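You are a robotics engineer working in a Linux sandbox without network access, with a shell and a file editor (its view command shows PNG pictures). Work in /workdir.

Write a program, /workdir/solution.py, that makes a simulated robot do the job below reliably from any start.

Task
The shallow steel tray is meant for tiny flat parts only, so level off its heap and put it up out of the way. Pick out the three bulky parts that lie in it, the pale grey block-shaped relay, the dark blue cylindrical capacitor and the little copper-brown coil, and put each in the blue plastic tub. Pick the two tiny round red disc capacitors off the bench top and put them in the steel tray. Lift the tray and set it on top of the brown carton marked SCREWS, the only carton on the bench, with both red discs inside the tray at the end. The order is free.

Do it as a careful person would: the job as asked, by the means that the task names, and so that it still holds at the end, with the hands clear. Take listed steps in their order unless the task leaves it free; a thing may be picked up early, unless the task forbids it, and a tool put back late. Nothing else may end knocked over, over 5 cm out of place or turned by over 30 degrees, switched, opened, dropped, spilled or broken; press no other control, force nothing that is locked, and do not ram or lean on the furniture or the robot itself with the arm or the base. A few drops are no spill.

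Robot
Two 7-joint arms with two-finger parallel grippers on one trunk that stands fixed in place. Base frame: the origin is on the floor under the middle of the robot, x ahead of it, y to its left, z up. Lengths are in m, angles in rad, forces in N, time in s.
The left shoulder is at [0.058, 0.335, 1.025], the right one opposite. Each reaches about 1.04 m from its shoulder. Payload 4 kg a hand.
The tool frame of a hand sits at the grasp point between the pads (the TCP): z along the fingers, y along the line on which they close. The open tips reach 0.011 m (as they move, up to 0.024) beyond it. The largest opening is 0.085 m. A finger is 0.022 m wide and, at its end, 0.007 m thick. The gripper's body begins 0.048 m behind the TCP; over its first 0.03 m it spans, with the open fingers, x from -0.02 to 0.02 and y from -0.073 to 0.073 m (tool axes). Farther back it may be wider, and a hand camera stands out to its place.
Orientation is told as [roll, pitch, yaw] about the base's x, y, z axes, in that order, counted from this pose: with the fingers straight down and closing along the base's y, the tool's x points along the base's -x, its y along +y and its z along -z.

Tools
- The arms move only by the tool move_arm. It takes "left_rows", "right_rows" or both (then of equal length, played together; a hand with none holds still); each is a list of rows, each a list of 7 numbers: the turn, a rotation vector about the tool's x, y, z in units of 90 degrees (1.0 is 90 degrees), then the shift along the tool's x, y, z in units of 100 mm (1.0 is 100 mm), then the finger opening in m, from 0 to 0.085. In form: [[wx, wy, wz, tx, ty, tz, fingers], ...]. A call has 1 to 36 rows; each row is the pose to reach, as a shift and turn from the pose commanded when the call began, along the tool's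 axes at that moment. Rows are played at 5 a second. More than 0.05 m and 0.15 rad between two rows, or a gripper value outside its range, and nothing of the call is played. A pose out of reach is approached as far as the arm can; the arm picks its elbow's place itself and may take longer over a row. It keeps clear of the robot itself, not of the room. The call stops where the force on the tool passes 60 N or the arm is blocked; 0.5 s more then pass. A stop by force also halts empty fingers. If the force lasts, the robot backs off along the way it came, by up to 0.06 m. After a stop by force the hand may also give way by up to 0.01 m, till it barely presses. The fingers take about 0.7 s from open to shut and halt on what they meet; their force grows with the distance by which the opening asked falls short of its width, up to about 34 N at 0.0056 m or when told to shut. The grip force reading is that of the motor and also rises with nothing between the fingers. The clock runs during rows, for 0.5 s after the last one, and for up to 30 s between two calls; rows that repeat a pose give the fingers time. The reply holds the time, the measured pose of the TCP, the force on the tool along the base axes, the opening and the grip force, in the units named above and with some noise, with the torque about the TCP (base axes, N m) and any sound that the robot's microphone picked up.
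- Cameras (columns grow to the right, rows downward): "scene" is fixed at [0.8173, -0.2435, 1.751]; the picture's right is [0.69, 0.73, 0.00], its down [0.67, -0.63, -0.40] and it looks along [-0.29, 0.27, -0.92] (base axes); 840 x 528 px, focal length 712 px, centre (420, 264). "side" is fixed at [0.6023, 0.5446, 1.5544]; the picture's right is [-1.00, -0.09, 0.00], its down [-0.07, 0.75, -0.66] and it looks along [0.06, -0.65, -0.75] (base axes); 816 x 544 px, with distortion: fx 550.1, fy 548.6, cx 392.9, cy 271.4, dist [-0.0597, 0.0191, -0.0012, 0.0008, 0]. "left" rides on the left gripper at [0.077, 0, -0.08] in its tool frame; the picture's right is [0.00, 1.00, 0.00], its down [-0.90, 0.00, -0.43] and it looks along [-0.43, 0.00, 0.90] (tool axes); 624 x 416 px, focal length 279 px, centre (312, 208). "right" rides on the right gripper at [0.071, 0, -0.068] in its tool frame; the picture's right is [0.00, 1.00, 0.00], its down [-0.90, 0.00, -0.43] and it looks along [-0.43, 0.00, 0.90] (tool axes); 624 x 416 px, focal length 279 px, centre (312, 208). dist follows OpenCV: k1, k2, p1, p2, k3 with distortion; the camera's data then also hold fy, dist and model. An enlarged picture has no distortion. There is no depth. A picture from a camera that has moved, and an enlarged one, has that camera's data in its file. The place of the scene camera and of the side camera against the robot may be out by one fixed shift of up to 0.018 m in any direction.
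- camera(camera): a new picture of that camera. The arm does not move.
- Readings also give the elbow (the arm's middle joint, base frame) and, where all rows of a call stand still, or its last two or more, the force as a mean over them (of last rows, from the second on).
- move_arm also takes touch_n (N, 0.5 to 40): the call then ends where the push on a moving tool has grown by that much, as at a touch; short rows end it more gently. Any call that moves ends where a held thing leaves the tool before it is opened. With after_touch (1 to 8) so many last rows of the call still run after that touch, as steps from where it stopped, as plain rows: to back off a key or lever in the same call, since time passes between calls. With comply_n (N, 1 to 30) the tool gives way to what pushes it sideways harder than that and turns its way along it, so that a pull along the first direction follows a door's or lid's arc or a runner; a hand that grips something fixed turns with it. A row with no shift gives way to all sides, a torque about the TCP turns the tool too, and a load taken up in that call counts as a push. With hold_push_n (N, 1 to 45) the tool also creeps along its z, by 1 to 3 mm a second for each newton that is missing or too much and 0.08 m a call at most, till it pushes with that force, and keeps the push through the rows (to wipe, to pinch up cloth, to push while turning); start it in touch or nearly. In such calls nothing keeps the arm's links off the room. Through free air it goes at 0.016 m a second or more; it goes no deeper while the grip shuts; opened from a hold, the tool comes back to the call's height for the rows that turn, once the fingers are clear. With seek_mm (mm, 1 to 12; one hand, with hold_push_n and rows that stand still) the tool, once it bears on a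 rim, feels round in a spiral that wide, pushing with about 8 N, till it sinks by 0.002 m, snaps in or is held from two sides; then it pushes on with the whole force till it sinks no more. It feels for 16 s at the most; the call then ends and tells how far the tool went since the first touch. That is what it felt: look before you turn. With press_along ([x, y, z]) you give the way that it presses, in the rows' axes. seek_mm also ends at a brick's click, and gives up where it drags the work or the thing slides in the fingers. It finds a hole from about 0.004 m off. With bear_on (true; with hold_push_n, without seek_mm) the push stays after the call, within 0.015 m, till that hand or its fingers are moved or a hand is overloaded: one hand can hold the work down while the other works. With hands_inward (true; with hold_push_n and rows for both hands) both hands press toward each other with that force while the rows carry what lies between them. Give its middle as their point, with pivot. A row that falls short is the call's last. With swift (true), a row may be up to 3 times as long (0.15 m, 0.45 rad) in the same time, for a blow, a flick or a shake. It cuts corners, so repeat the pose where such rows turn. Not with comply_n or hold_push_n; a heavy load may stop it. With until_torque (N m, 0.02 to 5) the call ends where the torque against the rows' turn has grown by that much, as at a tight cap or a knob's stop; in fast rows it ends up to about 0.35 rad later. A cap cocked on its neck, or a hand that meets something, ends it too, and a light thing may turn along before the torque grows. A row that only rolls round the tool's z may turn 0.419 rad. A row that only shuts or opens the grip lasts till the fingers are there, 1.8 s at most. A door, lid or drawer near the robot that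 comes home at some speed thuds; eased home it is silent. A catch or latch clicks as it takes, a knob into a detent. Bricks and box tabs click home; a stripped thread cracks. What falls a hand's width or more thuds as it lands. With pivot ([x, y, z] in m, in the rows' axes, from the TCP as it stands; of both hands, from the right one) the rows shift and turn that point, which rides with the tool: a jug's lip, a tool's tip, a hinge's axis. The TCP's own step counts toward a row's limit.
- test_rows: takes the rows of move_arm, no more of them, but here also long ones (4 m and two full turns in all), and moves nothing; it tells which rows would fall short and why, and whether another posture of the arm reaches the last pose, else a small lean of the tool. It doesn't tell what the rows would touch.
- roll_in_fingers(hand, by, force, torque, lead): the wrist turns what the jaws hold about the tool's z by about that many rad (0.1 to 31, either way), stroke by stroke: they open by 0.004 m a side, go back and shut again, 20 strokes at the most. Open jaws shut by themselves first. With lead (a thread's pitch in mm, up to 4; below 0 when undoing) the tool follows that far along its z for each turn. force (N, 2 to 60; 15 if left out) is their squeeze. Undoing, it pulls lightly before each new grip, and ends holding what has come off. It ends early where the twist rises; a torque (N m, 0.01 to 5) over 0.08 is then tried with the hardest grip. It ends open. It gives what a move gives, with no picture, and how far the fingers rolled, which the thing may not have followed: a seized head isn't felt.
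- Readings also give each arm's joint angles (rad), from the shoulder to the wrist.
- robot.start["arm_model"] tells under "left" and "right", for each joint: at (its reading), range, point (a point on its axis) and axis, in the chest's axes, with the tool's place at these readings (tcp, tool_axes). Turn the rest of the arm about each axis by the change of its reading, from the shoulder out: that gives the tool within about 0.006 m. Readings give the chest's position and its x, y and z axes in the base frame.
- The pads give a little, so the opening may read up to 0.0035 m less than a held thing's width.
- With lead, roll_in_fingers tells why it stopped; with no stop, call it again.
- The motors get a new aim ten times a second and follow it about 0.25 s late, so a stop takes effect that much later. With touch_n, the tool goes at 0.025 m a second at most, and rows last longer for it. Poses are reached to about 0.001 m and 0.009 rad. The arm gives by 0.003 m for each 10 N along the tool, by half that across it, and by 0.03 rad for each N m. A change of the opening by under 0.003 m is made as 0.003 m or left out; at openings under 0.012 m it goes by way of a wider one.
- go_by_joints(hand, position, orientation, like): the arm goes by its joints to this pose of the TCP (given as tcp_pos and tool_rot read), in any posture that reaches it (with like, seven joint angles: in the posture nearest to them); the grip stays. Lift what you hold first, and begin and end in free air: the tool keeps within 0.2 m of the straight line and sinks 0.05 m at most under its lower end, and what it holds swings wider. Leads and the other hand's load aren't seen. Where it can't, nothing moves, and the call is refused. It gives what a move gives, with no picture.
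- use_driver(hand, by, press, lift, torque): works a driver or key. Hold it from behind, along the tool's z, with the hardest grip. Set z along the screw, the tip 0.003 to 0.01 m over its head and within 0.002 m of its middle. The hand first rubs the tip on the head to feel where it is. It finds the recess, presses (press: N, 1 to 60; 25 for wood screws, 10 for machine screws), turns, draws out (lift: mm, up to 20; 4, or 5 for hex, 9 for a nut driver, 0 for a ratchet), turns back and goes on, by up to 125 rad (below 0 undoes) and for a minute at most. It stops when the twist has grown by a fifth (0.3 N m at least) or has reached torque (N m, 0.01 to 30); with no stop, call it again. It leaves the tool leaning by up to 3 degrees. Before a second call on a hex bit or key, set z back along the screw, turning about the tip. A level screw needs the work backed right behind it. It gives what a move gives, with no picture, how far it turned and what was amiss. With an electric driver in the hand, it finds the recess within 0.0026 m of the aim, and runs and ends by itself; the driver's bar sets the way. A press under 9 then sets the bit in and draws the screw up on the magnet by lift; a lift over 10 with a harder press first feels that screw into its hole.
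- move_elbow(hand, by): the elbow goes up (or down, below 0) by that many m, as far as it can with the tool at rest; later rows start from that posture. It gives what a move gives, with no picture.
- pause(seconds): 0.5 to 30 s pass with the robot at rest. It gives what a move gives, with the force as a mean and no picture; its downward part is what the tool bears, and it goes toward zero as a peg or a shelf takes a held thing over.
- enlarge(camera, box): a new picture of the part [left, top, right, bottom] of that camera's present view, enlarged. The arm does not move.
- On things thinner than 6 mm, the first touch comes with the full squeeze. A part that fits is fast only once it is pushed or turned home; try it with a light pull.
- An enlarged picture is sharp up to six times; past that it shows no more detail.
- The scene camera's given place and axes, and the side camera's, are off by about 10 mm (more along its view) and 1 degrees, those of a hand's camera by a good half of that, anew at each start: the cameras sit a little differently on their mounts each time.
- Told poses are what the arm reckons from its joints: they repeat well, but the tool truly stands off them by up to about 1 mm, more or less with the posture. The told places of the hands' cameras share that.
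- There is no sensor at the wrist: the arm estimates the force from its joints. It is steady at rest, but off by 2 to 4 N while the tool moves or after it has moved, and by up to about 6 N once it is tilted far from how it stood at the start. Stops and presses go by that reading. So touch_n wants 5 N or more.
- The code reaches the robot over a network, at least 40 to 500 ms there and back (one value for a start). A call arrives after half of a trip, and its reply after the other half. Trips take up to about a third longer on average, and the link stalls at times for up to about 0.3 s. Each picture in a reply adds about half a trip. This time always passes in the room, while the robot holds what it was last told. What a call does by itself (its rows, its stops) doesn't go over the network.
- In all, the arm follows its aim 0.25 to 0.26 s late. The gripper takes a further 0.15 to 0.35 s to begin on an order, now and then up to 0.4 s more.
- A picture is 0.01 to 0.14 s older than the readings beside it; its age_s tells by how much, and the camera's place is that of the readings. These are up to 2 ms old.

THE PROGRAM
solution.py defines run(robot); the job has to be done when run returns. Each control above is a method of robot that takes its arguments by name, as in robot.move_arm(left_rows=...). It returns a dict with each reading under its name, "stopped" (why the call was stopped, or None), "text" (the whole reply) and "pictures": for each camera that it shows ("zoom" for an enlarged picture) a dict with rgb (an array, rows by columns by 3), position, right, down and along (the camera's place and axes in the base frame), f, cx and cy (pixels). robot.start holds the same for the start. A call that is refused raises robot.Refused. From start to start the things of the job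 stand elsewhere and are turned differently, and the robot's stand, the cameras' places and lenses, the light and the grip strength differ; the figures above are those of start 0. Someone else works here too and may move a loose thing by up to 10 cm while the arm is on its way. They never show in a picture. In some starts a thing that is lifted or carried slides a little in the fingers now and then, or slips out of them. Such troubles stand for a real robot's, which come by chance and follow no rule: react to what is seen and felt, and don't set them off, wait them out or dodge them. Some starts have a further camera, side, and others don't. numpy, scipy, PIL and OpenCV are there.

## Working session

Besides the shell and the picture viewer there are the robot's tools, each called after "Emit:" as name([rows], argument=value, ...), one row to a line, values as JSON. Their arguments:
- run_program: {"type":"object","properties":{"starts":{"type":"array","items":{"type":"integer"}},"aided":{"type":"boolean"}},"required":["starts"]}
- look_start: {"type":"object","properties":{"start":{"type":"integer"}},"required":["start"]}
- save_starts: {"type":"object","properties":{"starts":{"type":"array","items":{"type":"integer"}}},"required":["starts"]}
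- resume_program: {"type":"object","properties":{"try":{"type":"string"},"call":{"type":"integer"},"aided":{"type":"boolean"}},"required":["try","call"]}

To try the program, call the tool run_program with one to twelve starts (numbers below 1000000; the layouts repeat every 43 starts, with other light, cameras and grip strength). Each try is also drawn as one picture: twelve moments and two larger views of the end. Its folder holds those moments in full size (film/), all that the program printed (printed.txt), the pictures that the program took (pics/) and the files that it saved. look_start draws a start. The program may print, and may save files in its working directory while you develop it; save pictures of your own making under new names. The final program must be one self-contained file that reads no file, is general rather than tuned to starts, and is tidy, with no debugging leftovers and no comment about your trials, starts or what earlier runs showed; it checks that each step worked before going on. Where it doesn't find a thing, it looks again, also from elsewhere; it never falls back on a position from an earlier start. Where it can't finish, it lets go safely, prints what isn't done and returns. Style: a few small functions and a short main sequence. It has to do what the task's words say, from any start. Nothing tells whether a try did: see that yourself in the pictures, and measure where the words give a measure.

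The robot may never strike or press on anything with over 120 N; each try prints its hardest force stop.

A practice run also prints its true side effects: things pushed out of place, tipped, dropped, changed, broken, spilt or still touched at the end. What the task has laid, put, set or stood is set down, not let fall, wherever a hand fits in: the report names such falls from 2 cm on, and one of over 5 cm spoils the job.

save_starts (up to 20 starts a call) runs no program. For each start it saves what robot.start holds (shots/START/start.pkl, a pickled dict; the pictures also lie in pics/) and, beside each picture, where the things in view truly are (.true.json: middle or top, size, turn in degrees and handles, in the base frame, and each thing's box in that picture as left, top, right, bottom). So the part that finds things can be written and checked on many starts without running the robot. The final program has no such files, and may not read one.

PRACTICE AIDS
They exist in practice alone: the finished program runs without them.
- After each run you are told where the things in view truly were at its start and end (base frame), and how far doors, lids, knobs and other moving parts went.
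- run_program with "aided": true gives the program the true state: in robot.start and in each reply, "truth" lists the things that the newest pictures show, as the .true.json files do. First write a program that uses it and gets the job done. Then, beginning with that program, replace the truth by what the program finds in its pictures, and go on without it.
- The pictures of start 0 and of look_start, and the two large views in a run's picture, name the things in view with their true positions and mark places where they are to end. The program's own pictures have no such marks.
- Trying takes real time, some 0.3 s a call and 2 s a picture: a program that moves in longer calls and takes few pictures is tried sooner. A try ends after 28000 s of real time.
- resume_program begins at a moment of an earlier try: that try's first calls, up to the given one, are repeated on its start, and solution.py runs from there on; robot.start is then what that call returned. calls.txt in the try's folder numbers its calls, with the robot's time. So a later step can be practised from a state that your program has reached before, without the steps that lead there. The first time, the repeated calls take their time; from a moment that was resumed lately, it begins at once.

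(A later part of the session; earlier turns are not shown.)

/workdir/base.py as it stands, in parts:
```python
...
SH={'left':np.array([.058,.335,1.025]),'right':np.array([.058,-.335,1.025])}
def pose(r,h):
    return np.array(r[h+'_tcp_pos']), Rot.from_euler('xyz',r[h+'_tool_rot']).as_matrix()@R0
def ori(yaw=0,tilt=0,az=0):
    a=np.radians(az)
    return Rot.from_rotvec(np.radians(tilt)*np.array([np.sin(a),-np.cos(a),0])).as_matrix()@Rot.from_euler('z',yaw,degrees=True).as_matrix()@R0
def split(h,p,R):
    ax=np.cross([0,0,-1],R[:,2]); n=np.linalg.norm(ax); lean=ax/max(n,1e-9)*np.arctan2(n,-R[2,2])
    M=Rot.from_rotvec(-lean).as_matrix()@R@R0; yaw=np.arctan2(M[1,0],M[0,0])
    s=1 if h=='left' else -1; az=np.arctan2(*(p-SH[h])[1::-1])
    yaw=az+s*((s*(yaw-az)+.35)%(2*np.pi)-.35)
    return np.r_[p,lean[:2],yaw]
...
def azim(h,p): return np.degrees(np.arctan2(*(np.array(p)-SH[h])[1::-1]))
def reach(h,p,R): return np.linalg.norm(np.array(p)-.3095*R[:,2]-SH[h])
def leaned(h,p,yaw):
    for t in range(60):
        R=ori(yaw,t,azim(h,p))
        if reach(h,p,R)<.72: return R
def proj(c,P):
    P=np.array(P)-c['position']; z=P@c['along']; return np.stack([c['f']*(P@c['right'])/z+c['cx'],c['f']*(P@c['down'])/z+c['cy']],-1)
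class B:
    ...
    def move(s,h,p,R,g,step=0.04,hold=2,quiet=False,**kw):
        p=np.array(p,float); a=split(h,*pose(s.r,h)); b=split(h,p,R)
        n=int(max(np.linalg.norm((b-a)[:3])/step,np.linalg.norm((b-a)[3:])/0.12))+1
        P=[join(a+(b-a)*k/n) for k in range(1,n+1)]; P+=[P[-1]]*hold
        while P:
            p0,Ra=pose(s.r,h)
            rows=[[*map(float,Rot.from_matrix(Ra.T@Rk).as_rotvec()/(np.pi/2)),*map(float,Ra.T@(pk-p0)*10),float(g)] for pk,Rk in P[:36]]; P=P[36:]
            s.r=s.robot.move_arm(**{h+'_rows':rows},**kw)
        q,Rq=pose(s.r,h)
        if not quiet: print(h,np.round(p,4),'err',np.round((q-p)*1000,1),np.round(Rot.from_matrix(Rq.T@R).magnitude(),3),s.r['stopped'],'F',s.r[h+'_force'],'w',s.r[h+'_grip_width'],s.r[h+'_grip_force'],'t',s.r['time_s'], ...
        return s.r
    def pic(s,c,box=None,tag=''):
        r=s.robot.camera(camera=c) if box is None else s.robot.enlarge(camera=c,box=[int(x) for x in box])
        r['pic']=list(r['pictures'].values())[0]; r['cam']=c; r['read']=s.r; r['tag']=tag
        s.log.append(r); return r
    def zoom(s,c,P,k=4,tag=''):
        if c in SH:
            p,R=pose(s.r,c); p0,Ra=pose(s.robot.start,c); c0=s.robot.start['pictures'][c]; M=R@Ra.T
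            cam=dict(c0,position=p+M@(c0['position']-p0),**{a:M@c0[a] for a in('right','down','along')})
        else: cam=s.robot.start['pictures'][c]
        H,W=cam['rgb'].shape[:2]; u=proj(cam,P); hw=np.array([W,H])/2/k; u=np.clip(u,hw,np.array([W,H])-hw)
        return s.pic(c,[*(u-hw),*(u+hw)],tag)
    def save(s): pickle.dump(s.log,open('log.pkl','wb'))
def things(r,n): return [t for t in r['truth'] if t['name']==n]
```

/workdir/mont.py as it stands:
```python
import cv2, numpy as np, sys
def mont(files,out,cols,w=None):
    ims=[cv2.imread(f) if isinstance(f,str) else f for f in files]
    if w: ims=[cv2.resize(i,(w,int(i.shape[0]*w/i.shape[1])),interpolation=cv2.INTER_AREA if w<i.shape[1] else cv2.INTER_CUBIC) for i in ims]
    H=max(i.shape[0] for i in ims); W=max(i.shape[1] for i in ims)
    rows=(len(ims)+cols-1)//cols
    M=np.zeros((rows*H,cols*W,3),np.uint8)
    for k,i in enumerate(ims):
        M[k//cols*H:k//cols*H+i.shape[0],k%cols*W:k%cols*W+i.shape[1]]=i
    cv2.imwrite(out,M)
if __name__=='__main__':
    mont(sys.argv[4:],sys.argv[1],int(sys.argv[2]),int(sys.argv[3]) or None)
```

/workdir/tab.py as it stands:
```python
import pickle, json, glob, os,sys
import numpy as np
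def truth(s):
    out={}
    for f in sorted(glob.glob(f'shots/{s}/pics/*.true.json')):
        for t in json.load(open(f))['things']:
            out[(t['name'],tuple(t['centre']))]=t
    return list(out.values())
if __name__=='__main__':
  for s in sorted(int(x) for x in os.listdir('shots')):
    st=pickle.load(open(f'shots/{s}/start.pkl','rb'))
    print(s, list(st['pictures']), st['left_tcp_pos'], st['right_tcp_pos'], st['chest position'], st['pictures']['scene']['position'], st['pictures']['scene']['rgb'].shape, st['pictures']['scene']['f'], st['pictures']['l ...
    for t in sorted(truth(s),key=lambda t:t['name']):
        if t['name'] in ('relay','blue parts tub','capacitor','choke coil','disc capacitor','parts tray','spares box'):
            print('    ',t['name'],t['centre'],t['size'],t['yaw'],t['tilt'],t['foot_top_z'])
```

```bash
cd /workdir; cat > t4.py <<'E'
from base import *
L=pickle.load(open('runs/004_start0/log.pkl','rb'))
s=cv2.SIFT_create(enable_precise_upscale=True)
for i in (0,2,8,10):
    a,b=[list(L[k]['pictures'].values())[0] for k in (i,i+1)]
    (k1,d1),(k2,d2)=[s.detectAndCompute(cv2.cvtColor(c['rgb'],7),None) for c in (a,b)]
    ms=[m for m,n in cv2.BFMatcher().knnMatch(d1,d2,k=2) if m.distance<.7*n.distance]
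    if len(ms)<5: continue
    u=np.array([k1[m.queryIdx].pt for m in ms]);v=np.array([k2[m.trainIdx].pt for m in ms])
    print(len(ms),b['f'],b['cx'],b['cy'],[np.median((u+o-[a['cx'],a['cy']])-(v+o-[b['cx'],b['cy']])*a['f']/b['f'],0).round(2) for o in (0,.5)])
E
python3 t4.py
cat >> base.py <<'E'
import itertools
from scipy.optimize import least_squares
def axes(c): return np.stack([c['right'],c['down'],c['along']],1)
def calib(pics):
    sift=cv2.SIFT_create(2000,contrastThreshold=.015,enable_precise_upscale=True); F=[]
    for c in pics:
        g=cv2.cvtColor(c['rgb'],cv2.COLOR_RGB2GRAY); m=np.ones_like(g); m[260:]=0; m[260:,230:400]=1
        k,d=sift.detectAndCompute(g,m); uv=np.array([x.pt for x in k])
        F.append((np.c_[(uv+.5-[c['cx'],c['cy']])/c['f'],np.ones(len(uv))],d))
    I=[];D=[]
    for i,j in itertools.combinations(range(len(pics)),2):
        ms=[a for a,b in cv2.BFMatcher().knnMatch(F[i][1],F[j][1],k=2) if a.distance<.8*b.distance]
        for a in ms: I.append((i,j)); D.append((F[i][0][a.queryIdx],F[j][0][a.trainIdx]))
    I=np.array(I);D=np.array(D); A=np.array([axes(c) for c in pics]); P=np.array([c['position'] for c in pics])
    def rays(x):
        return (P+A@x[:3])[I], np.einsum('nkab,nkb->nka',(A@Rot.from_rotvec(x[3:6]).as_matrix())[I],D)
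    def tri(x):
        o,d=rays(x); n=np.cross(d[:,0],d[:,1]); nn=(n*n).sum(1); b=o[:,1]-o[:,0]
        t=(np.cross(b,d[:,1])*n).sum(1)/nn
        return (b*n).sum(1)/np.sqrt(nn), o[:,0]+t[:,None]*d[:,0]
    gap,X=tri(np.zeros(6)); ok=(abs(gap)<.025)&(X[:,2]>.6)&(X[:,2]<.9); I=I[ok];D=D[ok]
    s=least_squares(lambda x:tri(x)[0]*1000,np.zeros(6),loss='cauchy',f_scale=.5,x_scale=.01,bounds=(-.04,.04))
    gap,X=tri(s.x); ok=abs(gap)<.0015; z=X[ok,2]; zs=np.arange(.6,.9,.0002); h=zs[np.argmax([np.exp(-((z-a)/.0015)**2).sum() for a in zs])]
    def flat(x):
        o,d=rays(x); X=o+d*((x[6]-o[...,2])/d[...,2])[...,None]; return (X[:,0]-X[:,1])[:,:2].ravel()*1000
    ok&=abs(X[:,2]-h)<.003; I=I[ok];D=D[ok]
    s2=least_squares(flat,np.r_[s.x,h],loss='cauchy',f_scale=.4,x_scale=.01)
    print('cal',ok.sum(),np.round(s2.x*1000,1).tolist(),np.median(abs(flat(s2.x))))
    return s2.x
def fixed(c,x):
    A=axes(c); B_=A@Rot.from_rotvec(x[3:6]).as_matrix()
    return dict(c,position=c['position']+A@x[:3],right=B_[:,0],down=B_[:,1],along=B_[:,2])
def ortho(c,ctr,z,half,res):
    g=np.arange(-half,half+res/2,res); X,Y=np.meshgrid(g+ctr[0],g+ctr[1],indexing='ij')
    uv=(proj(c,np.stack([X,Y,0*X+z],-1))-.5).astype('f4')
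    return cv2.remap(c['rgb'],uv[...,0],uv[...,1],cv2.INTER_LINEAR),X,Y
def docal(b,h):
    s=1 if h=='left' else -1; c=np.array([.75,.25,.76] if s>0 else [.7,-.1,.76]); az=azim(h,c); pics=[]
    for yaw,t,d,o in ((60,5,.28,(0,0)),(120,15,.24,(0,0)),(180,25,.3,(.05,.08)),(180,5,.22,(0,-.06)),(240,15,.3,(0,0)),(290,5,.24,(0,0))):
        R=ori(az+s*yaw,t,az); p=c+[*o,0]-R@(np.array([.077,0,-.08])+d*np.array([-.43*.6,0,.966]))
        b.move(h,p,R,.085,quiet=True); pics.append(b.pic(h,tag='cal')['pic'])
    return calib(pics)
def red(c,ctr,z):
    im,X,Y=ortho(c,ctr,z,.03,.0002); f=cv2.GaussianBlur(im.astype('f4'),(0,0),1.5)
    m=((f[...,0]-f[...,1])/(f[...,0]+f[...,1]+10)>.25).astype('u1')
    n,lab,st,ce=cv2.connectedComponentsWithStats(m); k=1+np.argmax(st[1:,4]); m=lab==k
    p=np.array([X[m].mean(),Y[m].mean(),z]); r=np.hypot(X-p[0],Y-p[1]); ring=(r>.006)&(r<.012)
    w=f[...,2][ring]; w=np.maximum(w-np.percentile(w,96),0)
    return p,np.degrees(np.arctan2((w*(Y-p[1])[ring]).sum(),(w*(X-p[0])[ring]).sum())),2*np.sqrt(m.sum()/np.pi)*.2
E
cat base.py > solution.py; cat >> solution.py <<'E'
def run(robot):
    b=B(robot); h='left'
    b.move('right',[0.45,-0.4,1.1],ori(-20),0.085,quiet=True)
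    x=docal(b,h); H=x[6]
    d=np.array([.77,.085,H+.002]) ; d=np.array([*sorted(t['centre'] for t in things(robot.start,'disc capacitor'))[0][:2],H+.002]); lead=0
    R=leaned(h,d+[0,0,.08],180); b.move(h,d-.08*R[:,2],R,.016,quiet=True)
    d,lead,dia=red(fixed(b.zoom(h,d,3)['pic'],x),d,H+.002)
    for tilt,rel,gap,g in ((5,0,0,0),(5,30,0,0),(5,60,0,0),(5,90,0,0),(25,0,0,0),(25,30,0,.005),(25,60,0,0),(25,90,0,0),(25,0,.001,0),(35,0,0,0)):
        az=azim(h,d); yaw=az+180+((lead+rel-az+90)%180-90)
        R=ori(yaw,tilt,yaw-180)
        if reach(h,d+[0,0,.025],R)>.725: R=ori(yaw,tilt,az); print('radial',reach(h,d+[0,0,.025],R))
        b.move(h,d-.06*R[:,2],R,.016,quiet=True)
        d,lead,dia=red(fixed(b.zoom(h,d,3,'before')['pic'],x),d,H+.002)
        print('== tilt',tilt,'rel',rel,'disc',d.round(4),'lead',round(lead),'yaw',round(yaw),'dia',round(dia,2))
        e=R[:,0]*np.sign(R[2,0]); off=.011-min(.011,.002*np.cos(np.radians(2*tilt))/np.sin(np.radians(2*tilt))+.0005)
        low=np.array([d[0],d[1],H])-(.011-off)*e*[1,1,0]
        p=low+.011*e-.024*R[:,2]
        b.move(h,p+[0,0,.008],R,.016,quiet=True)
        b.move(h,p+[0,0,.006],R,.016,quiet=True)
        r=b.move(h,p-[0,0,.004],R,.016,step=.0015,hold=0,touch_n=5)
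        q=p.copy(); q[2]=r[h+'_tcp_pos'][2]+gap
        b.move(h,q+[0,0,.0015],R,.016)
        b.zoom(h,d,4,'down')
        q,R1=pose(b.r,h)
        b.move(h,q,R1,g,hold=5)
        b.move(h,q+[0,0,.03],R,g,step=.01)
        b.zoom(h,d+[0,0,.03],4,'held')
        b.move(h,q+[0,0,.001],R,g,step=.01,quiet=True); q,R1=pose(b.r,h); b.move(h,q,R1,.016,hold=4,quiet=True)
        b.move(h,q-.04*R[:,2],R,.016,step=.01,quiet=True)
        d,lead,dia=red(fixed(b.zoom(h,d,3,'after')['pic'],x),d,H+.002)
    b.save()
E
```

```text
53 837.0 312.0 208.0 [array([-0.74, -0.78]), array([-0.4 , -0.45])]
32 837.0 312.0 208.0 [array([32.8 , 30.33]), array([33.13, 30.67])]
7 1658.0 312.0 208.0 [array([104.97,  -0.13]), array([105.38,   0.28])]
77 558.0 312.0 208.0 [array([-0.46, -0.39]), array([-0.21, -0.14])]
```

Emit:
run_program(starts=[2], aided=true)

```text
start 2: the program ran to its end; ended at 207 s after 155 calls; force stops 0; side effects: none; picture: runs/006_start2/film.png
truly, at the start (base frame, m): relay middle [0.72, 0.04, 0.775], turned 180.0 degrees; blue parts tub middle [0.6, -0.075, 0.78], turned 180.0 degrees; capacitor middle [0.642, 0.044, 0.771], turned -90.0 degrees; choke coil middle [0.684, 0.038, 0.77], turned 180.0 degrees; disc capacitor middle [0.806, 0.315, 0.762], turned 18.0 degrees; parts tray middle [0.68, 0.04, 0.77], turned 175.0 degrees; disc capacitor middle [0.704, 0.132, 0.762], turned 133.0 degrees; spares box middle [0.597, -0.233, 0.805], turned -117.0 degrees; iron rest middle [0.565, 0.17, 0.782], turned -92.0 degrees; far socket switch middle [0.523, 0.395, 0.798], turned to -10.0 degrees (shut -10.0, open 10.0); black plug adapter middle [0.514, 0.451, 0.812], turned -120.0 degrees; heat sink middle [0.574, 0.334, 0.775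], turned -130.0 degrees; middle socket switch middle [0.546, 0.433, 0.798], turned to -10.0 degrees (shut -10.0, open 10.0); AV line tester middle [0.68, 0.2, 0.777], turned -176.0 degrees; extension board middle [0.529, 0.442, 0.778], turned -120.0 degrees; orange iron plug middle [0.54, 0.484, 0.808], turned -120.0 degrees
truly, at the end (base frame, m): relay middle [0.72, 0.04, 0.775], turned 180.0 degrees; blue parts tub middle [0.6, -0.075, 0.78], turned 180.0 degrees; capacitor middle [0.642, 0.044, 0.771], turned -90.0 degrees; choke coil middle [0.684, 0.038, 0.77], turned 180.0 degrees; disc capacitor middle [0.806, 0.315, 0.762], turned 18.0 degrees; parts tray middle [0.68, 0.04, 0.77], turned 175.0 degrees; disc capacitor middle [0.725, 0.137, 0.762], turned 133.0 degrees; spares box middle [0.597, -0.233, 0.805], turned -117.0 degrees; tester switch middle [0.713, 0.219, 0.795], turned to -10.0 degrees (shut -10.0, open 10.0); AV line tester middle [0.678, 0.205, 0.777], turned -173.0 degrees; brass wool tip cleaner middle [0.785, 0.24, 0.773], turned 180.0 degrees; sprung battery contact middle [0.792, 0.059, 0.785], slid to -0.0 (shut 0.0, open 0.004); iron rest middle [0.565, 0.17, 0.782], turned -92.0 degrees; battery checker middle [0.82, 0.08, 0.775], turned -8.0 degrees; screw middle [0.724, 0.31, 0.762], turned 40.0 degrees; black test button middle [0.848, 0.097, 0.78], slid to -0.0 (shut 0.0, open 0.001)
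truly, parts that move: far socket switch turns from -10 (shut) to 10 (open) degrees: -10 at the start, -10 to -10 on the way, -10 at the end; middle socket switch turns from -10 (shut) to 10 (open) degrees: -10 at the start, -10 to -10 on the way, -10 at the end; tester switch turns from -10 (shut) to 10 (open) degrees: -10 at the start, -10 to -10 on the way, -10 at the end; red slider slides from 0 (shut) to 12 (open) mm: -0 at the start, -0 to -0 on the way, -0 at the end; sprung battery contact slides from 0 (shut) to 4 (open) mm: -0 at the start, -0 to -0 on the way, -0 at the end; black test button slides from 0 (shut) to 1 (open) mm: -0 at the start, -0 to -0 on the way, -0 at the end
, 0.6, -3.5] w 0.0 31.4 t 146.2 []
== tilt 25 rel 90 disc [0.7187 0.1353 0.7625] lead 120 yaw 210 dia 10.18
left [0.7168 0.1343 0.7829] err [ 0.7 -0.1  7.2] 0.005 stopped in row 7 (left hand): the force on the tool changed by as much as was asked; the commanded pose now lies on the row's line, as far along as the tool got F [0.9, -0.3, 0.2] w 0.0161 0.6 t 159.1 ["stopped in row 7 (left hand): the force on the tool changed by as much as was asked; the commanded pose now lies on the row's line, as far along as the tool got"]
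left [0.7168 0.1343 0.7916] err [-0.9  0.1 -0.4] 0.005 None F [1.1, -0.1, -1.4] w 0.0161 0.0 t 160.3 []
left [0.7159 0.1344 0.7912] err [0.  0.1 0. ] 0.009 None F [0.5, -0.4, -1.1] w 0.0 31.7 t 162.7 []
left [0.7159 0.1344 0.8212] err [0. 0. 0.] 0.005 None F [-0.2, -0.1, -2.5] w 0.0 31.3 t 164.5 []
== tilt 25 rel 0 disc [0.7195 0.1359 0.7625] lead 120 yaw 121 dia 10.17
left [0.7184 0.1377 0.7829] err [-0.1 -0.3  3.8] 0.005 stopped in row 8 (left hand): the force on the tool changed by as much as was asked; the commanded pose now lies on the row's line, as far along as the tool got F [-0.8, 0.9, 0.7] w 0.0161 0.0 t 179.4 ["stopped in row 8 (left hand): the force on the tool changed by as much as was asked; the commanded pose now lies on the row's line, as far along as the tool got"]
left [0.7184 0.1377 0.7892] err [ 0.2  0.4 -0.1] 0.01 None F [-0.8, 0.3, -3.0] w 0.0161 0.1 t 180.6 []
left [0.7186 0.1381 0.7891] err [0.2 0.  0.6] 0.009 None F [0.6, -0.3, 1.5] w 0.0 29.0 t 183.2 []
left [0.7186 0.1381 0.8191] err [-0.2 -0.5 -7.2] 0.003 stopped in row 3 (left hand): the held thing left the tool; the commanded pose is now the measured one F [1.1, 1.0, -4.6] w 0.0 31.1 t 184.2 ['stopped in row 3 (left hand): the held thing left the tool; the commanded pose is now the measured one']
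== tilt 35 rel 0 disc [0.7188 0.1365 0.7625] lead 122 yaw 120 dia 10.12
left [0.7159 0.1415 0.7824] err [0.4 0.  3.6] 0.01 None F [-2.1, 1.5, 3.1] w 0.0161 0.1 t 196.0 []
left [0.7159 0.1415 0.7875] err [ 0.3 -0.2 -1.5] 0.008 None F [0.2, 0.0, 2.1] w 0.0161 0.1 t 197.2 []
left [0.7162 0.1413 0.786 ] err [0.1 0.5 3.1] 0.004 None F [-1.7, 2.7, 7.3] w 0.0 29.3 t 199.6 []
left [0.7162 0.1413 0.816 ] err [-1.3 -0.3 -9. ] 0.005 stopped in row 3 (left hand): the held thing left the tool; the commanded pose is now the measured one F [1.5, 1.1, -2.8] w 0.0 30.9 t 200.7 ['stopped in row 3 (left hand): the held thing left the tool; the commanded pose is now the measured one']
```

```bash
cd /workdir; sed -e "s/\['stopped.*//; s/\[\"stopped.*//; s/stopped in row \([0-9]*\) (left hand): the \(force\|held\).* F /STOP\1 \2 F /" runs/006_start2/printed.txt | cut -c1-170 | head -42; cat > t5.py <<'E'
from base import *
from mont import mont
import sys
L=pickle.load(open(sys.argv[1]+'/log.pkl','rb'))
mont([r['pic']['rgb'][:,104:520,::-1] for t in ('down','held') for r in L if r['tag']==t],'/tmp/m.png',10,190)
E
python3 t5.py runs/006_start2
```

```text
cal 1349 [-0.4, 2.0, -13.3, -8.9, -2.0, -9.5, 760.5] 0.1960609970608207
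== tilt 5 rel 0 disc [0.7067 0.1292 0.7625] lead 129 yaw 129 dia 10.45
left [0.7054 0.1308 0.7813] err [0.4 0.1 3.6] 0.004 None F [0.3, -0.8, 3.9] w 0.0161 0.2 t 31.6 []
left [0.7054 0.1308 0.7864] err [ 0.2 -0.  -1.5] 0.008 None F [2.1, -1.8, 2.5] w 0.0156 0.0 t 32.8 []
left [0.7056 0.1308 0.7849] err [ 0.   0.9 -0.5] 0.002 None F [3.2, 0.4, 3.9] w 0.0 31.4 t 35.4 []
left [0.7056 0.1308 0.8149] err [ -0.2  -0.2 -13.7] 0.006 STOP3 held F [1.5, -1.2, -3.2] w 0.0 31.6 t 36.4 
== tilt 5 rel 30 disc [0.7235 0.1363 0.7625] lead 78 yaw 107 dia 10.31
left [0.7229 0.1383 0.7813] err [-0.2  0.   3.5] 0.006 STOP7 force F [1.0, -1.0, 1.2] w 0.0161 0.3 t 48.9 
left [0.7229 0.1383 0.7863] err [-0.2  0.2 -0.3] 0.002 None F [0.5, -1.6, -1.4] w 0.0161 0.0 t 50.1 []
left [0.7227 0.1385 0.786 ] err [ 0.4 -0.2  2.1] 0.003 None F [0.8, -0.6, 2.7] w 0.0 28.8 t 52.8 []
left [0.7227 0.1385 0.816 ] err [-0.5  0.  -9.1] 0.01 STOP3 held F [1.0, -1.1, -0.9] w 0.0 31.4 t 53.9 
== tilt 5 rel 60 disc [0.7218 0.1362 0.7625] lead 97 yaw 155 dia 10.36
left [0.7199 0.1371 0.7813] err [ 0.3 -0.1  6.5] 0.005 STOP6 force F [0.2, 0.0, 0.2] w 0.0161 0.1 t 67.0 
left [0.7199 0.1371 0.7893] err [-0.3 -0.  -0.3] 0.006 None F [0.9, 0.2, -1.8] w 0.0161 0.1 t 68.2 []
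left [0.7196 0.1371 0.789 ] err [0. 0. 0.] 0.0 None F [0.9, 0.2, -1.7] w 0.0 31.5 t 70.4 []
left [0.7196 0.1371 0.819 ] err [0.2 0.4 0.2] 0.004 None F [1.0, -0.2, -0.2] w 0.0 31.2 t 72.2 []
== tilt 5 rel 90 disc [0.7212 0.1354 0.7625] lead 100 yaw 186 dia 10.37
left [0.7191 0.1351 0.7813] err [ 0.5 -0.1  6.3] 0.0 STOP6 force F [0.7, 0.1, -1.0] w 0.0161 0.7 t 84.6 
left [0.7191 0.1351 0.7891] err [-1.  -0.1 -0.2] 0.0 None F [1.6, 0.5, -2.6] w 0.0161 0.2 t 85.8 []
left [0.7181 0.135  0.7889] err [ 0.   0.  -0.1] 0.0 None F [1.6, 0.5, -2.6] w 0.0 31.2 t 88.2 []
left [0.7181 0.135  0.8189] err [0.2 0.4 0.3] 0.002 None F [0.7, -0.2, -2.2] w 0.0 30.5 t 90.0 []
== tilt 25 rel 0 disc [0.7219 0.1362 0.7625] lead 97 yaw 100 dia 10.19
left [0.7215 0.1383 0.7829] err [-0.   0.   3.6] 0.002 STOP7 force F [-0.6, 1.9, 0.3] w 0.0161 0.0 t 104.7 
left [0.7215 0.1383 0.788 ] err [ 0.1  0.1 -0.3] 0.002 None F [-0.2, 1.3, -1.1] w 0.0161 0.0 t 106.0 []
left [0.7216 0.1384 0.7877] err [0.5 0.  1.9] 0.008 None F [0.3, -0.4, 2.6] w 0.0 28.6 t 108.4 []
left [0.7216 0.1384 0.8177] err [ 0.2  0.5 -7.9] 0.002 STOP3 held F [0.1, 0.3, -2.4] w 0.0 31.3 t 109.3 
== tilt 25 rel 30 disc [0.7215 0.1356 0.7625] lead 104 yaw 133 dia 10.13
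left [0.72   0.1372 0.7829] err [-0.4  0.2  3.6] 0.004 STOP8 force F [-0.1, -0.7, 0.3] w 0.0161 0.0 t 122.6 
left [0.72   0.1372 0.788 ] err [-0.3  0.4 -0.6] 0.009 None F [0.7, 0.4, -0.7] w 0.0161 0.0 t 123.8 []
left [0.7197 0.1376 0.7874] err [ 0.7 -0.9  1.6] 0.009 None F [0.5, -0.7, 1.4] w 0.006 0.4 t 126.4 []
left [0.7197 0.1376 0.8174] err [-0.1  0.5 -1.3] 0.007 None F [0.1, 0.7, -2.7] w 0.0055 0.0 t 128.0 []
== tilt 25 rel 60 disc [0.7193 0.1364 0.7625] lead 118 yaw 177 dia 10.18
left [0.7171 0.1365 0.7829] err [0.7 0.  6.8] 0.006 STOP6 force F [1.9, 0.8, 0.7] w 0.0161 0.2 t 141.0 
left [0.7171 0.1365 0.7912] err [-0.4 -0.5 -0.4] 0.007 None F [1.8, 1.4, -2.4] w 0.0161 0.1 t 142.2 []
left [0.7167 0.136  0.7908] err [0.  0.  0.1] 0.0 None F [1.9, 1.3, -2.7] w 0.0 31.0 t 144.6 []
left [0.7167 0.136  0.8208] err [-0.2  0.4  0.7] 0.007 None F [0.4, 0.6, -3.5] w 0.0 31.4 t 146.2 []
== tilt 25 rel 90 disc [0.7187 0.1353 0.7625] lead 120 yaw 210 dia 10.18
left [0.7168 0.1343 0.7829] err [ 0.7 -0.1  7.2] 0.005 STOP7 force F [0.9, -0.3, 0.2] w 0.0161 0.6 t 159.1 
left [0.7168 0.1343 0.7916] err [-0.9  0.1 -0.4] 0.005 None F [1.1, -0.1, -1.4] w 0.0161 0.0 t 160.3 []
left [0.7159 0.1344 0.7912] err [0.  0.1 0. ] 0.009 None F [0.5, -0.4, -1.1] w 0.0 31.7 t 162.7 []
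left [0.7159 0.1344 0.8212] err [0. 0. 0.] 0.005 None F [-0.2, -0.1, -2.5] w 0.0 31.3 t 164.5 []
== tilt 25 rel 0 disc [0.7195 0.1359 0.7625] lead 120 yaw 121 dia 10.17
```

View /tmp/m.png

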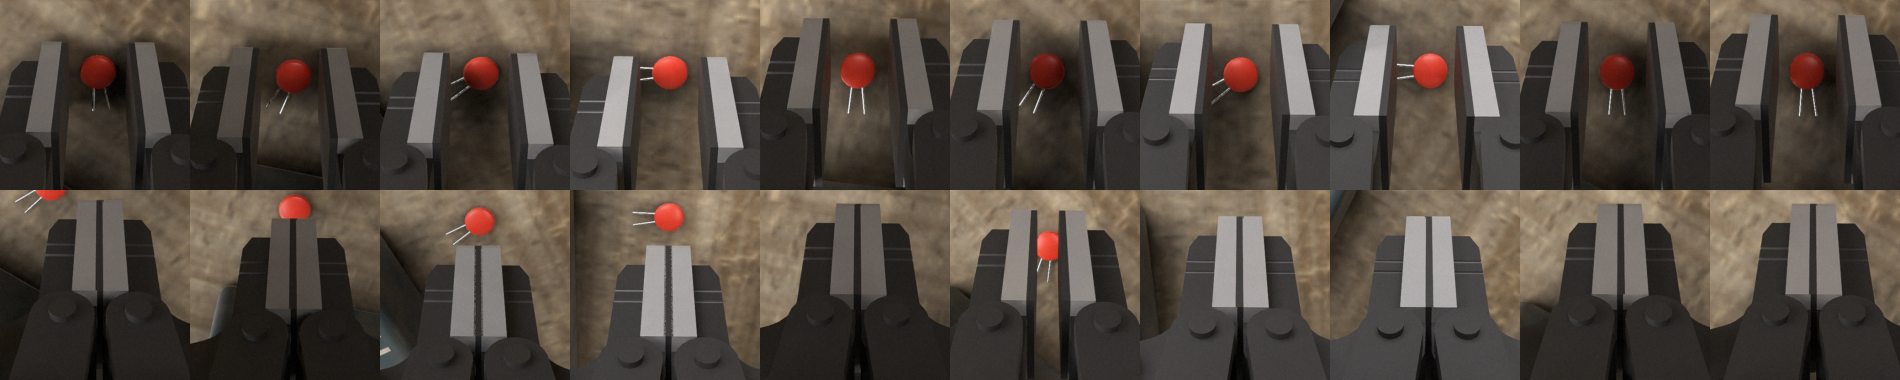

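```bash
cd /workdir; python3 - <<'E'
s=open('base.py').read()
s=s.replace('''def fixed(c,x):
    A=axes(c); B_=A@Rot.from_rotvec(x[3:6]).as_matrix()
''','''MOUNT=np.array([[0,1,0],[-.902,0,-.4317],[-.4317,0,.902]]).T
def fixed(r,x):
    c=r['pic']; A=pose(r['read'],r['cam'])[1]@MOUNT; B_=Rot.from_rotvec(A@x[3:6]).as_matrix()@axes(c)
''')
s=s.replace("s.r['stopped'],'F'","(s.r['stopped'] or '')[:60:1].replace('stopped in row','STOP').replace('(left hand): the','')[:22],'F'").replace(",[l for l in s.r['text'].split('\\n') if not l.startswith(('left_','right_','chest','time_s','left joints','right joints'))])",",[l[:90] for l in s.r['text'].split('\\n') if not l.startswith(('left_','right_','chest','time_s','left joints','right joints','stopped'))] or '')")
open('base.py','w').write(s)
E
cat base.py > solution.py; cat >> solution.py <<'E'
def run(robot):
    b=B(robot); h='left'
    b.move('right',[0.45,-0.4,1.1],ori(-20),0.085,quiet=True)
    x=docal(b,h); H=x[6]
    d=np.array([*sorted(t['centre'] for t in things(robot.start,'disc capacitor'))[0][:2],H+.002]); lead=0
    R=leaned(h,d+[0,0,.08],180); b.move(h,d-.08*R[:,2],R,.016,quiet=True)
    d,lead,dia=red(fixed(b.zoom(h,d,3),x),d,H+.002)
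    for tilt,rel,press,g in ((0,0,0,.007),(0,0,.001,.004),(0,0,.001,0),(10,0,.001,.006),(25,0,0,.007),(25,0,.001,.004),(25,0,.001,0),(35,0,.001,.006),(25,25,.001,.006),(25,45,.001,.006)):
        az=azim(h,d); yaw=az+180+((lead+rel-az+90)%180-90)
        R=ori(yaw,tilt,yaw-180)
        if reach(h,d+[0,0,.025],R)>.725: R=ori(yaw,tilt,az); print('radial',reach(h,d+[0,0,.025],R))
        b.move(h,d-.06*R[:,2],R,.016,quiet=True)
        d,lead,dia=red(fixed(b.zoom(h,d,3,'before'),x),d,H+.002)
        print('== tilt',tilt,'rel',rel,'press',press,'g',g,'disc',d.round(4),'lead',round(lead),'yaw',round(yaw),'dia',round(dia,2))
        e=R[:,0]*np.sign(R[2,0]); t2=np.radians(2*tilt+.01)
        low=np.array([d[0],d[1],H])-min(.011,.002/np.tan(t2)+.0005)*e*[1,1,0]
        p=low+.011*e-.024*R[:,2]
        b.move(h,p+[0,0,.008],R,.016,quiet=True)
        b.move(h,p+[0,0,.006],R,.016,quiet=True)
        r=b.move(h,p-[0,0,.005],R,.016,step=.0015,hold=0,touch_n=5)
        q,R1=pose(b.r,h)
        b.move(h,q-[0,0,press],R1,.016)
        b.zoom(h,d,4,'down')
        q,R1=pose(b.r,h)
        b.move(h,q,R1,g,hold=5)
        b.move(h,q+[0,0,.03],R,g,step=.01)
        b.zoom(h,d+[0,0,.03],4,'held')
        b.move(h,q+[0,0,.001],R,g,step=.01,quiet=True); q,R1=pose(b.r,h); b.move(h,q,R1,.016,hold=4,quiet=True)
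        b.move(h,q-.04*R[:,2],R,.016,step=.01,quiet=True)
        d,lead,dia=red(fixed(b.zoom(h,d,3,'after'),x),d,H+.002)
    b.save()
    print(' '*2500)
E
```

```text
(no output)
```

Emit:
run_program(starts=[19], aided=true)

```text
start 19: the program ran to its end; ended at 231 s after 155 calls; force stops 0; side effects: none; picture: runs/007_start19/film.png
truly, at the start (base frame, m): relay middle [0.72, -0.01, 0.775], turned -180.0 degrees; blue parts tub middle [0.788, -0.19, 0.78], turned -121.0 degrees; capacitor middle [0.642, -0.006, 0.771], turned -90.0 degrees; choke coil middle [0.684, -0.012, 0.77], turned -180.0 degrees; disc capacitor middle [0.766, 0.129, 0.762], turned 104.0 degrees; parts tray middle [0.68, -0.01, 0.77], turned 175.0 degrees; disc capacitor middle [0.705, 0.304, 0.762], turned -136.0 degrees; spares box middle [0.627, -0.195, 0.805], turned 2.0 degrees; iron rest middle [0.565, 0.12, 0.782], turned -92.0 degrees; far socket switch middle [0.523, 0.345, 0.798], turned to -10.0 degrees (shut -10.0, open 10.0); heat sink middle [0.574, 0.284, 0.775], turned -130.0 degrees; black plug adapter middle [0.514, 0.401, 0.812], turned -120.0 degrees; AV line tester middle [0.68, 0.15, 0.777], turned -176.0 degrees; middle socket switch middle [0.545, 0.383, 0.798], turned to -10.0 degrees (shut -10.0, open 10.0); tester switch middle [0.715, 0.162, 0.795], turned to -10.0 degrees (shut -10.0, open 10.0); screw middle [0.623, 0.315, 0.762], turned 130.0 degrees
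truly, at the end (base frame, m): relay middle [0.72, -0.01, 0.775], turned -180.0 degrees; blue parts tub middle [0.788, -0.19, 0.78], turned -121.0 degrees; capacitor middle [0.642, -0.006, 0.771], turned -90.0 degrees; choke coil middle [0.684, -0.012, 0.77], turned -180.0 degrees; disc capacitor middle [0.766, 0.129, 0.762], turned 104.0 degrees; parts tray middle [0.68, -0.01, 0.77], turned 175.0 degrees; disc capacitor middle [0.72, 0.294, 0.762], turned -124.0 degrees; spares box middle [0.627, -0.195, 0.805], turned 2.0 degrees; diode middle [0.722, 0.282, 0.761], turned -136.0 degrees; screw middle [0.735, 0.328, 0.762], turned 100.0 degrees; disc capacitor middle [0.698, 0.344, 0.762], turned -110.0 degrees; black jumper wire middle [0.672, 0.308, 0.761]; disc capacitor middle [0.717, 0.349, 0.762], turned -171.0 degrees; screw middle [0.758, 0.292, 0.762], turned 20.0 degrees; screw middle [0.724, 0.261, 0.762], turned 40.0 degrees; screw middle [0.715, 0.36, 0.762], turned 55.0 degrees
truly, parts that move: far socket switch turns from -10 (shut) to 10 (open) degrees: -10 at the start, -10 to -10 on the way, -10 at the end; middle socket switch turns from -10 (shut) to 10 (open) degrees: -10 at the start, -10 to -10 on the way, -10 at the end; tester switch turns from -10 (shut) to 10 (open) degrees: -10 at the start, -10 to -10 on the way, -10 at the end; red slider slides from 0 (shut) to 12 (open) mm: -0 at the start, -0 to -0 on the way, -0 at the end
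```

```bash
cd /workdir; cut -c1-170 runs/007_start19/printed.txt | sed 's/^left \[[^ ]* *[^ ]* */[/' | head -52; python3 t5.py runs/007_start19
```

```text
cal 1408 [0.2, -0.8, 3.0, 5.0, -0.7, -4.2, 760.9] 0.2027583335344474
== tilt 0 rel 0 press 0 g 0.007 disc [0.7092 0.3077 0.7629] lead -132 yaw 226 dia 10.55
[0.7799] err [ 0.1 -0.1  4.4] 0.004 STOP 8  force on the t F [-0.7, -0.7, 0.7] w 0.0161 0.0 t 34.7 
[0.7843] err [ 0.1 -0.1  0. ] 0.0  F [-0.6, -0.8, 0.1] w 0.0161 0.3 t 36.0 
[0.7843] err [0.  0.  0.1] 0.0  F [-0.4, -0.8, -0.2] w 0.0091 7.1 t 38.6 
[0.8143] err [-0.2 -0.5  0. ] 0.005  F [-0.5, 0.5, -1.3] w 0.0091 6.5 t 40.4 
== tilt 0 rel 0 press 0.001 g 0.004 disc [0.7097 0.3072 0.7629] lead -131 yaw 228 dia 10.58
[0.7799] err [0.3 0.3 4.1] 0.004 STOP 8  force on the t F [-0.6, -0.5, 1.4] w 0.0157 0.3 t 54.0 
[0.783 ] err [0.1 0.  1. ] 0.002  F [-0.4, -0.5, 2.7] w 0.0157 0.5 t 55.4 
[0.784 ] err [0.  0.2 0. ] 0.003  F [-1.1, -0.9, 3.1] w 0.0091 19.0 t 58.2 
[0.814 ] err [-0.1 -0.1 -0.7] 0.004  F [-0.5, -0.4, -1.3] w 0.0091 19.0 t 60.1 
== tilt 0 rel 0 press 0.001 g 0 disc [0.7096 0.3064 0.7629] lead -129 yaw 230 dia 10.57
[0.7799] err [ 0.6 -0.   4.2] 0.005 STOP 8  force on the t F [-0.4, -1.0, 2.7] w 0.0161 0.0 t 74.2 
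[0.7831] err [ 0.1 -0.1  1. ] 0.002  F [-0.4, -1.1, 4.2] w 0.0161 0.1 t 75.5 
[0.7841] err [-0.5  0.2  0. ] 0.0  F [-0.7, -0.7, 4.8] w 0.0091 26.8 t 78.7 
[0.8141] err [ 0.   0.2 -1.1] 0.004  F [-0.3, -0.3, 0.4] w 0.0091 27.0 t 80.6 
== tilt 10 rel 0 press 0.001 g 0.006 disc [0.7102 0.3046 0.7629] lead -127 yaw 233 dia 10.42
[0.7814] err [0.1 0.  4.5] 0.007 STOP 8  force on the t F [-0.7, -1.3, 1.4] w 0.0161 0.2 t 94.5 
[0.7849] err [ 0.2 -0.1  1. ] 0.003  F [-0.3, -1.2, 2.9] w 0.0161 0.4 t 95.9 
[0.7859] err [-0.2 -0.4  0.1] 0.003  F [0.3, -3.0, 3.2] w 0.0088 18.6 t 98.6 
[0.8159] err [-0.2  0.4 -0.8] 0.004  F [-0.5, -1.8, -1.3] w 0.0088 18.7 t 100.4 
== tilt 25 rel 0 press 0 g 0.007 disc [0.7103 0.3034 0.7629] lead -59 yaw 233 dia 10.23
[0.7823] err [ 0.2 -0.8  4.5] 0.006 STOP 8  force on the t F [-0.1, -0.9, 0.8] w 0.0157 0.0 t 114.7 
[0.7868] err [0.2 0.4 0. ] 0.002  F [0.2, -0.8, 0.4] w 0.0157 0.1 t 116.1 
[0.7868] err [ 0.  -0.1  0.1] 0.0  F [0.5, -0.9, 0.0] w 0.0091 16.9 t 119.1 
[0.8168] err [-0.6  1.  -0.6] 0.004  F [-0.1, -1.1, -1.0] w 0.0091 17.4 t 120.8 
== tilt 25 rel 0 press 0.001 g 0.004 disc [0.7104 0.3031 0.7629] lead -58 yaw 263 dia 10.24
[0.7823] err [ 0.1 -0.5  4.4] 0.005 STOP 8  force on the t F [2.1, -1.5, 1.1] w 0.0161 0.0 t 135.1 
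[0.7857] err [0.1 0.  1. ] 0.0  F [2.0, -1.2, 2.9] w 0.0161 0.1 t 136.4 
[0.7867] err [ 0.2 -0.3 -0.1] 0.004  F [1.7, -3.0, 2.8] w 0.0038 21.1 t 139.2 
[0.8167] err [ 0.4  0.7 -1.2] 0.004  F [0.4, -1.1, -1.7] w 0.0038 21.0 t 141.2 
== tilt 25 rel 0 press 0.001 g 0 disc [0.7162 0.3069 0.7629] lead -86 yaw 103 dia 10.28
[0.7823] err [ 0.2 -0.2  4.2] 0.006 STOP 8  force on the t F [-2.7, 0.7, 1.2] w 0.0161 0.2 t 159.5 
[0.7855] err [0.1 0.  1. ] 0.002  F [-2.6, 0.6, 2.8] w 0.0157 0.1 t 160.9 
[0.7865] err [0.2 0.1 0.8] 0.004  F [-2.6, 1.0, 4.2] w 0.0 6.3 t 164.0 
[0.8165] err [-0.7 -0.4 -7.6] 0.007 STOP 3  held thing lef F [-0.7, 0.8, -1.0] w 0.0 0.0 t 165.1 
== tilt 35 rel 0 press 0.001 g 0.006 disc [0.7175 0.2998 0.7629] lead -34 yaw 112 dia 10.25
[0.7818] err [-0.1  0.3  4.3] 0.008 STOP 8  force on the t F [-3.3, 0.2, 2.6] w 0.0161 0.0 t 179.4 
[0.7851] err [0.  0.  0.9] 0.002  F [-3.5, 0.0, 4.3] w 0.0161 0.0 t 180.7 
[0.786 ] err [0.2 1.4 0.1] 0.003 STOP 3  held thing lef F [-3.7, 0.6, 2.8] w 0.0056 0.1 t 183.2 
[0.816 ] err [-0.3 -0.2  0.3] 0.008  F [-2.3, -0.3, 0.0] w 0.0059 0.1 t 184.9 
== tilt 25 rel 25 press 0.001 g 0.006 disc [0.722  0.2942 0.7629] lead -82 yaw 123 dia 10.31
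[0.7823] err [0.5 0.7 6.9] 0.007 STOP 7  force on the t F [-2.1, -0.2, 2.2] w 0.0161 0.0 t 198.6 
[0.7882] err [-0.1  0.1  0.9] 0.002  F [-2.3, -0.3, 3.2] w 0.0161 1.1 t 200.0 
[0.7891] err [-0.3  0.  -0.1] 0.002  F [-1.9, 0.4, 3.9] w 0.0063 0.9 t 202.6 
[0.8191] err [-0.2 -0.1 -0.7] 0.005  F [-2.7, 1.5, -1.5] w 0.0059 0.1 t 204.5 
== tilt 25 rel 45 press 0.001 g 0.006 disc [0.7238 0.2947 0.7629] lead -89 yaw 136 dia 10.31
[0.7823] err [ 1.1 -0.7  7.3] 0.005 STOP 8  force on the t F [-1.5, -1.1, 1.1] w 0.0161 0.1 t 218.5 
[0.7886] err [-0.8  0.9  0.8] 0.0  F [-1.0, -1.4, 1.9] w 0.0161 0.4 t 219.9 
[0.7894] err [-0.1 -0.2  0.3] 0.0  F [-2.5, -0.4, 3.2] w 0.0066 1.1 t 222.6 
[0.8194] err [-0.1 -0.9 -1.3] 0.004  F [-2.1, 0.2, -2.0] w 0.0063 0.1 t 224.4 
                                                                                                                                                                          
```

View /tmp/m.png

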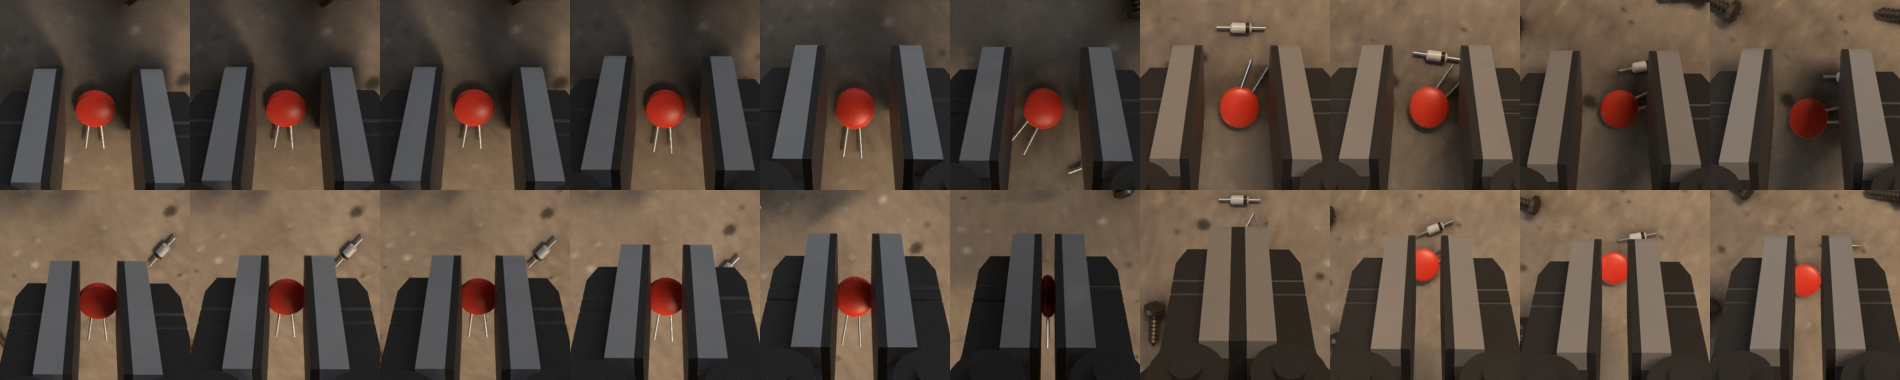

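```bash
cd /workdir; cat > t6.py <<'E'
from tab import *
from base import *
out=[]
for s in range(43):
    T=[t for t in truth(s if s!=5 else 48) if t['name']=='disc capacitor']
    for t in T:
        y=np.radians(t['yaw']); d=np.array(t['centre'])-.004*np.array([np.cos(y),np.sin(y),0]); az=azim('left',d)
        D=np.hypot(*(d-SH['left'])[:2]); al=(t['yaw']-az+90)%180-90
        res=[]
        for base in (al,(al+180)%180-90):
            phi=base-np.clip(base,-5,5); need=99
            for th in range(0,50):
                R=Rot.from_rotvec(np.radians(3)*np.array([np.sin(np.radians(az)),-np.cos(np.radians(az)),0])).as_matrix()@ori(0,th,az+phi)
                p=d*[1,1,0]+[0,0,.76]-.024*R[:,2]+.009*R[:,0]*np.sign(R[2,0])
                if reach('left',p,R)<.729: need=th;break
            res.append(need)
        out.append((res[0],res[1],s,round(D,3),int(al),t['tilt']))
out.sort()
print(sum(o[0]==0 for o in out),len(out)); print([tuple(map(float,o)) for o in out if o[0]>10])
E
python3 t6.py | sed 's/\.0\b//g'
```

```text
51 86
[(11, 2, 5, 0.745, 82, 2), (12, 9, 34, 0.775, -54, 2), (12, 16, 25, 0.792, -35, 2), (12, 16, 26, 0.789, -35, 2), (13, 2, 16, 0.744, -85, 2), (14, 3, 7, 0.75, 80, 2), (14, 9, 36, 0.777, -59, 2), (15, 31, 35, 0.813, 28, 2), (15, 37, 1, 0.811, 24, 2), (15, 99, 20, 0.819, -14, 2), (15, 99, 36, 0.816, -16, 2), (23, 11, 41, 0.789, -65, 2), (27, 32, 11, 0.85, 41, 2), (99, 5, 16, 0.758, 89, 2), (99, 6, 37, 0.768, 84, 2), (99, 8, 10, 0.78, 78, 2), (99, 8, 15, 0.777, 82, 2), (99, 9, 23, 0.785, 85, 2), (99, 13, 23, 0.808, -76, 2), (99, 15, 41, 0.82, -78, 2), (99, 21, 1, 0.851, -70, 2)]
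```

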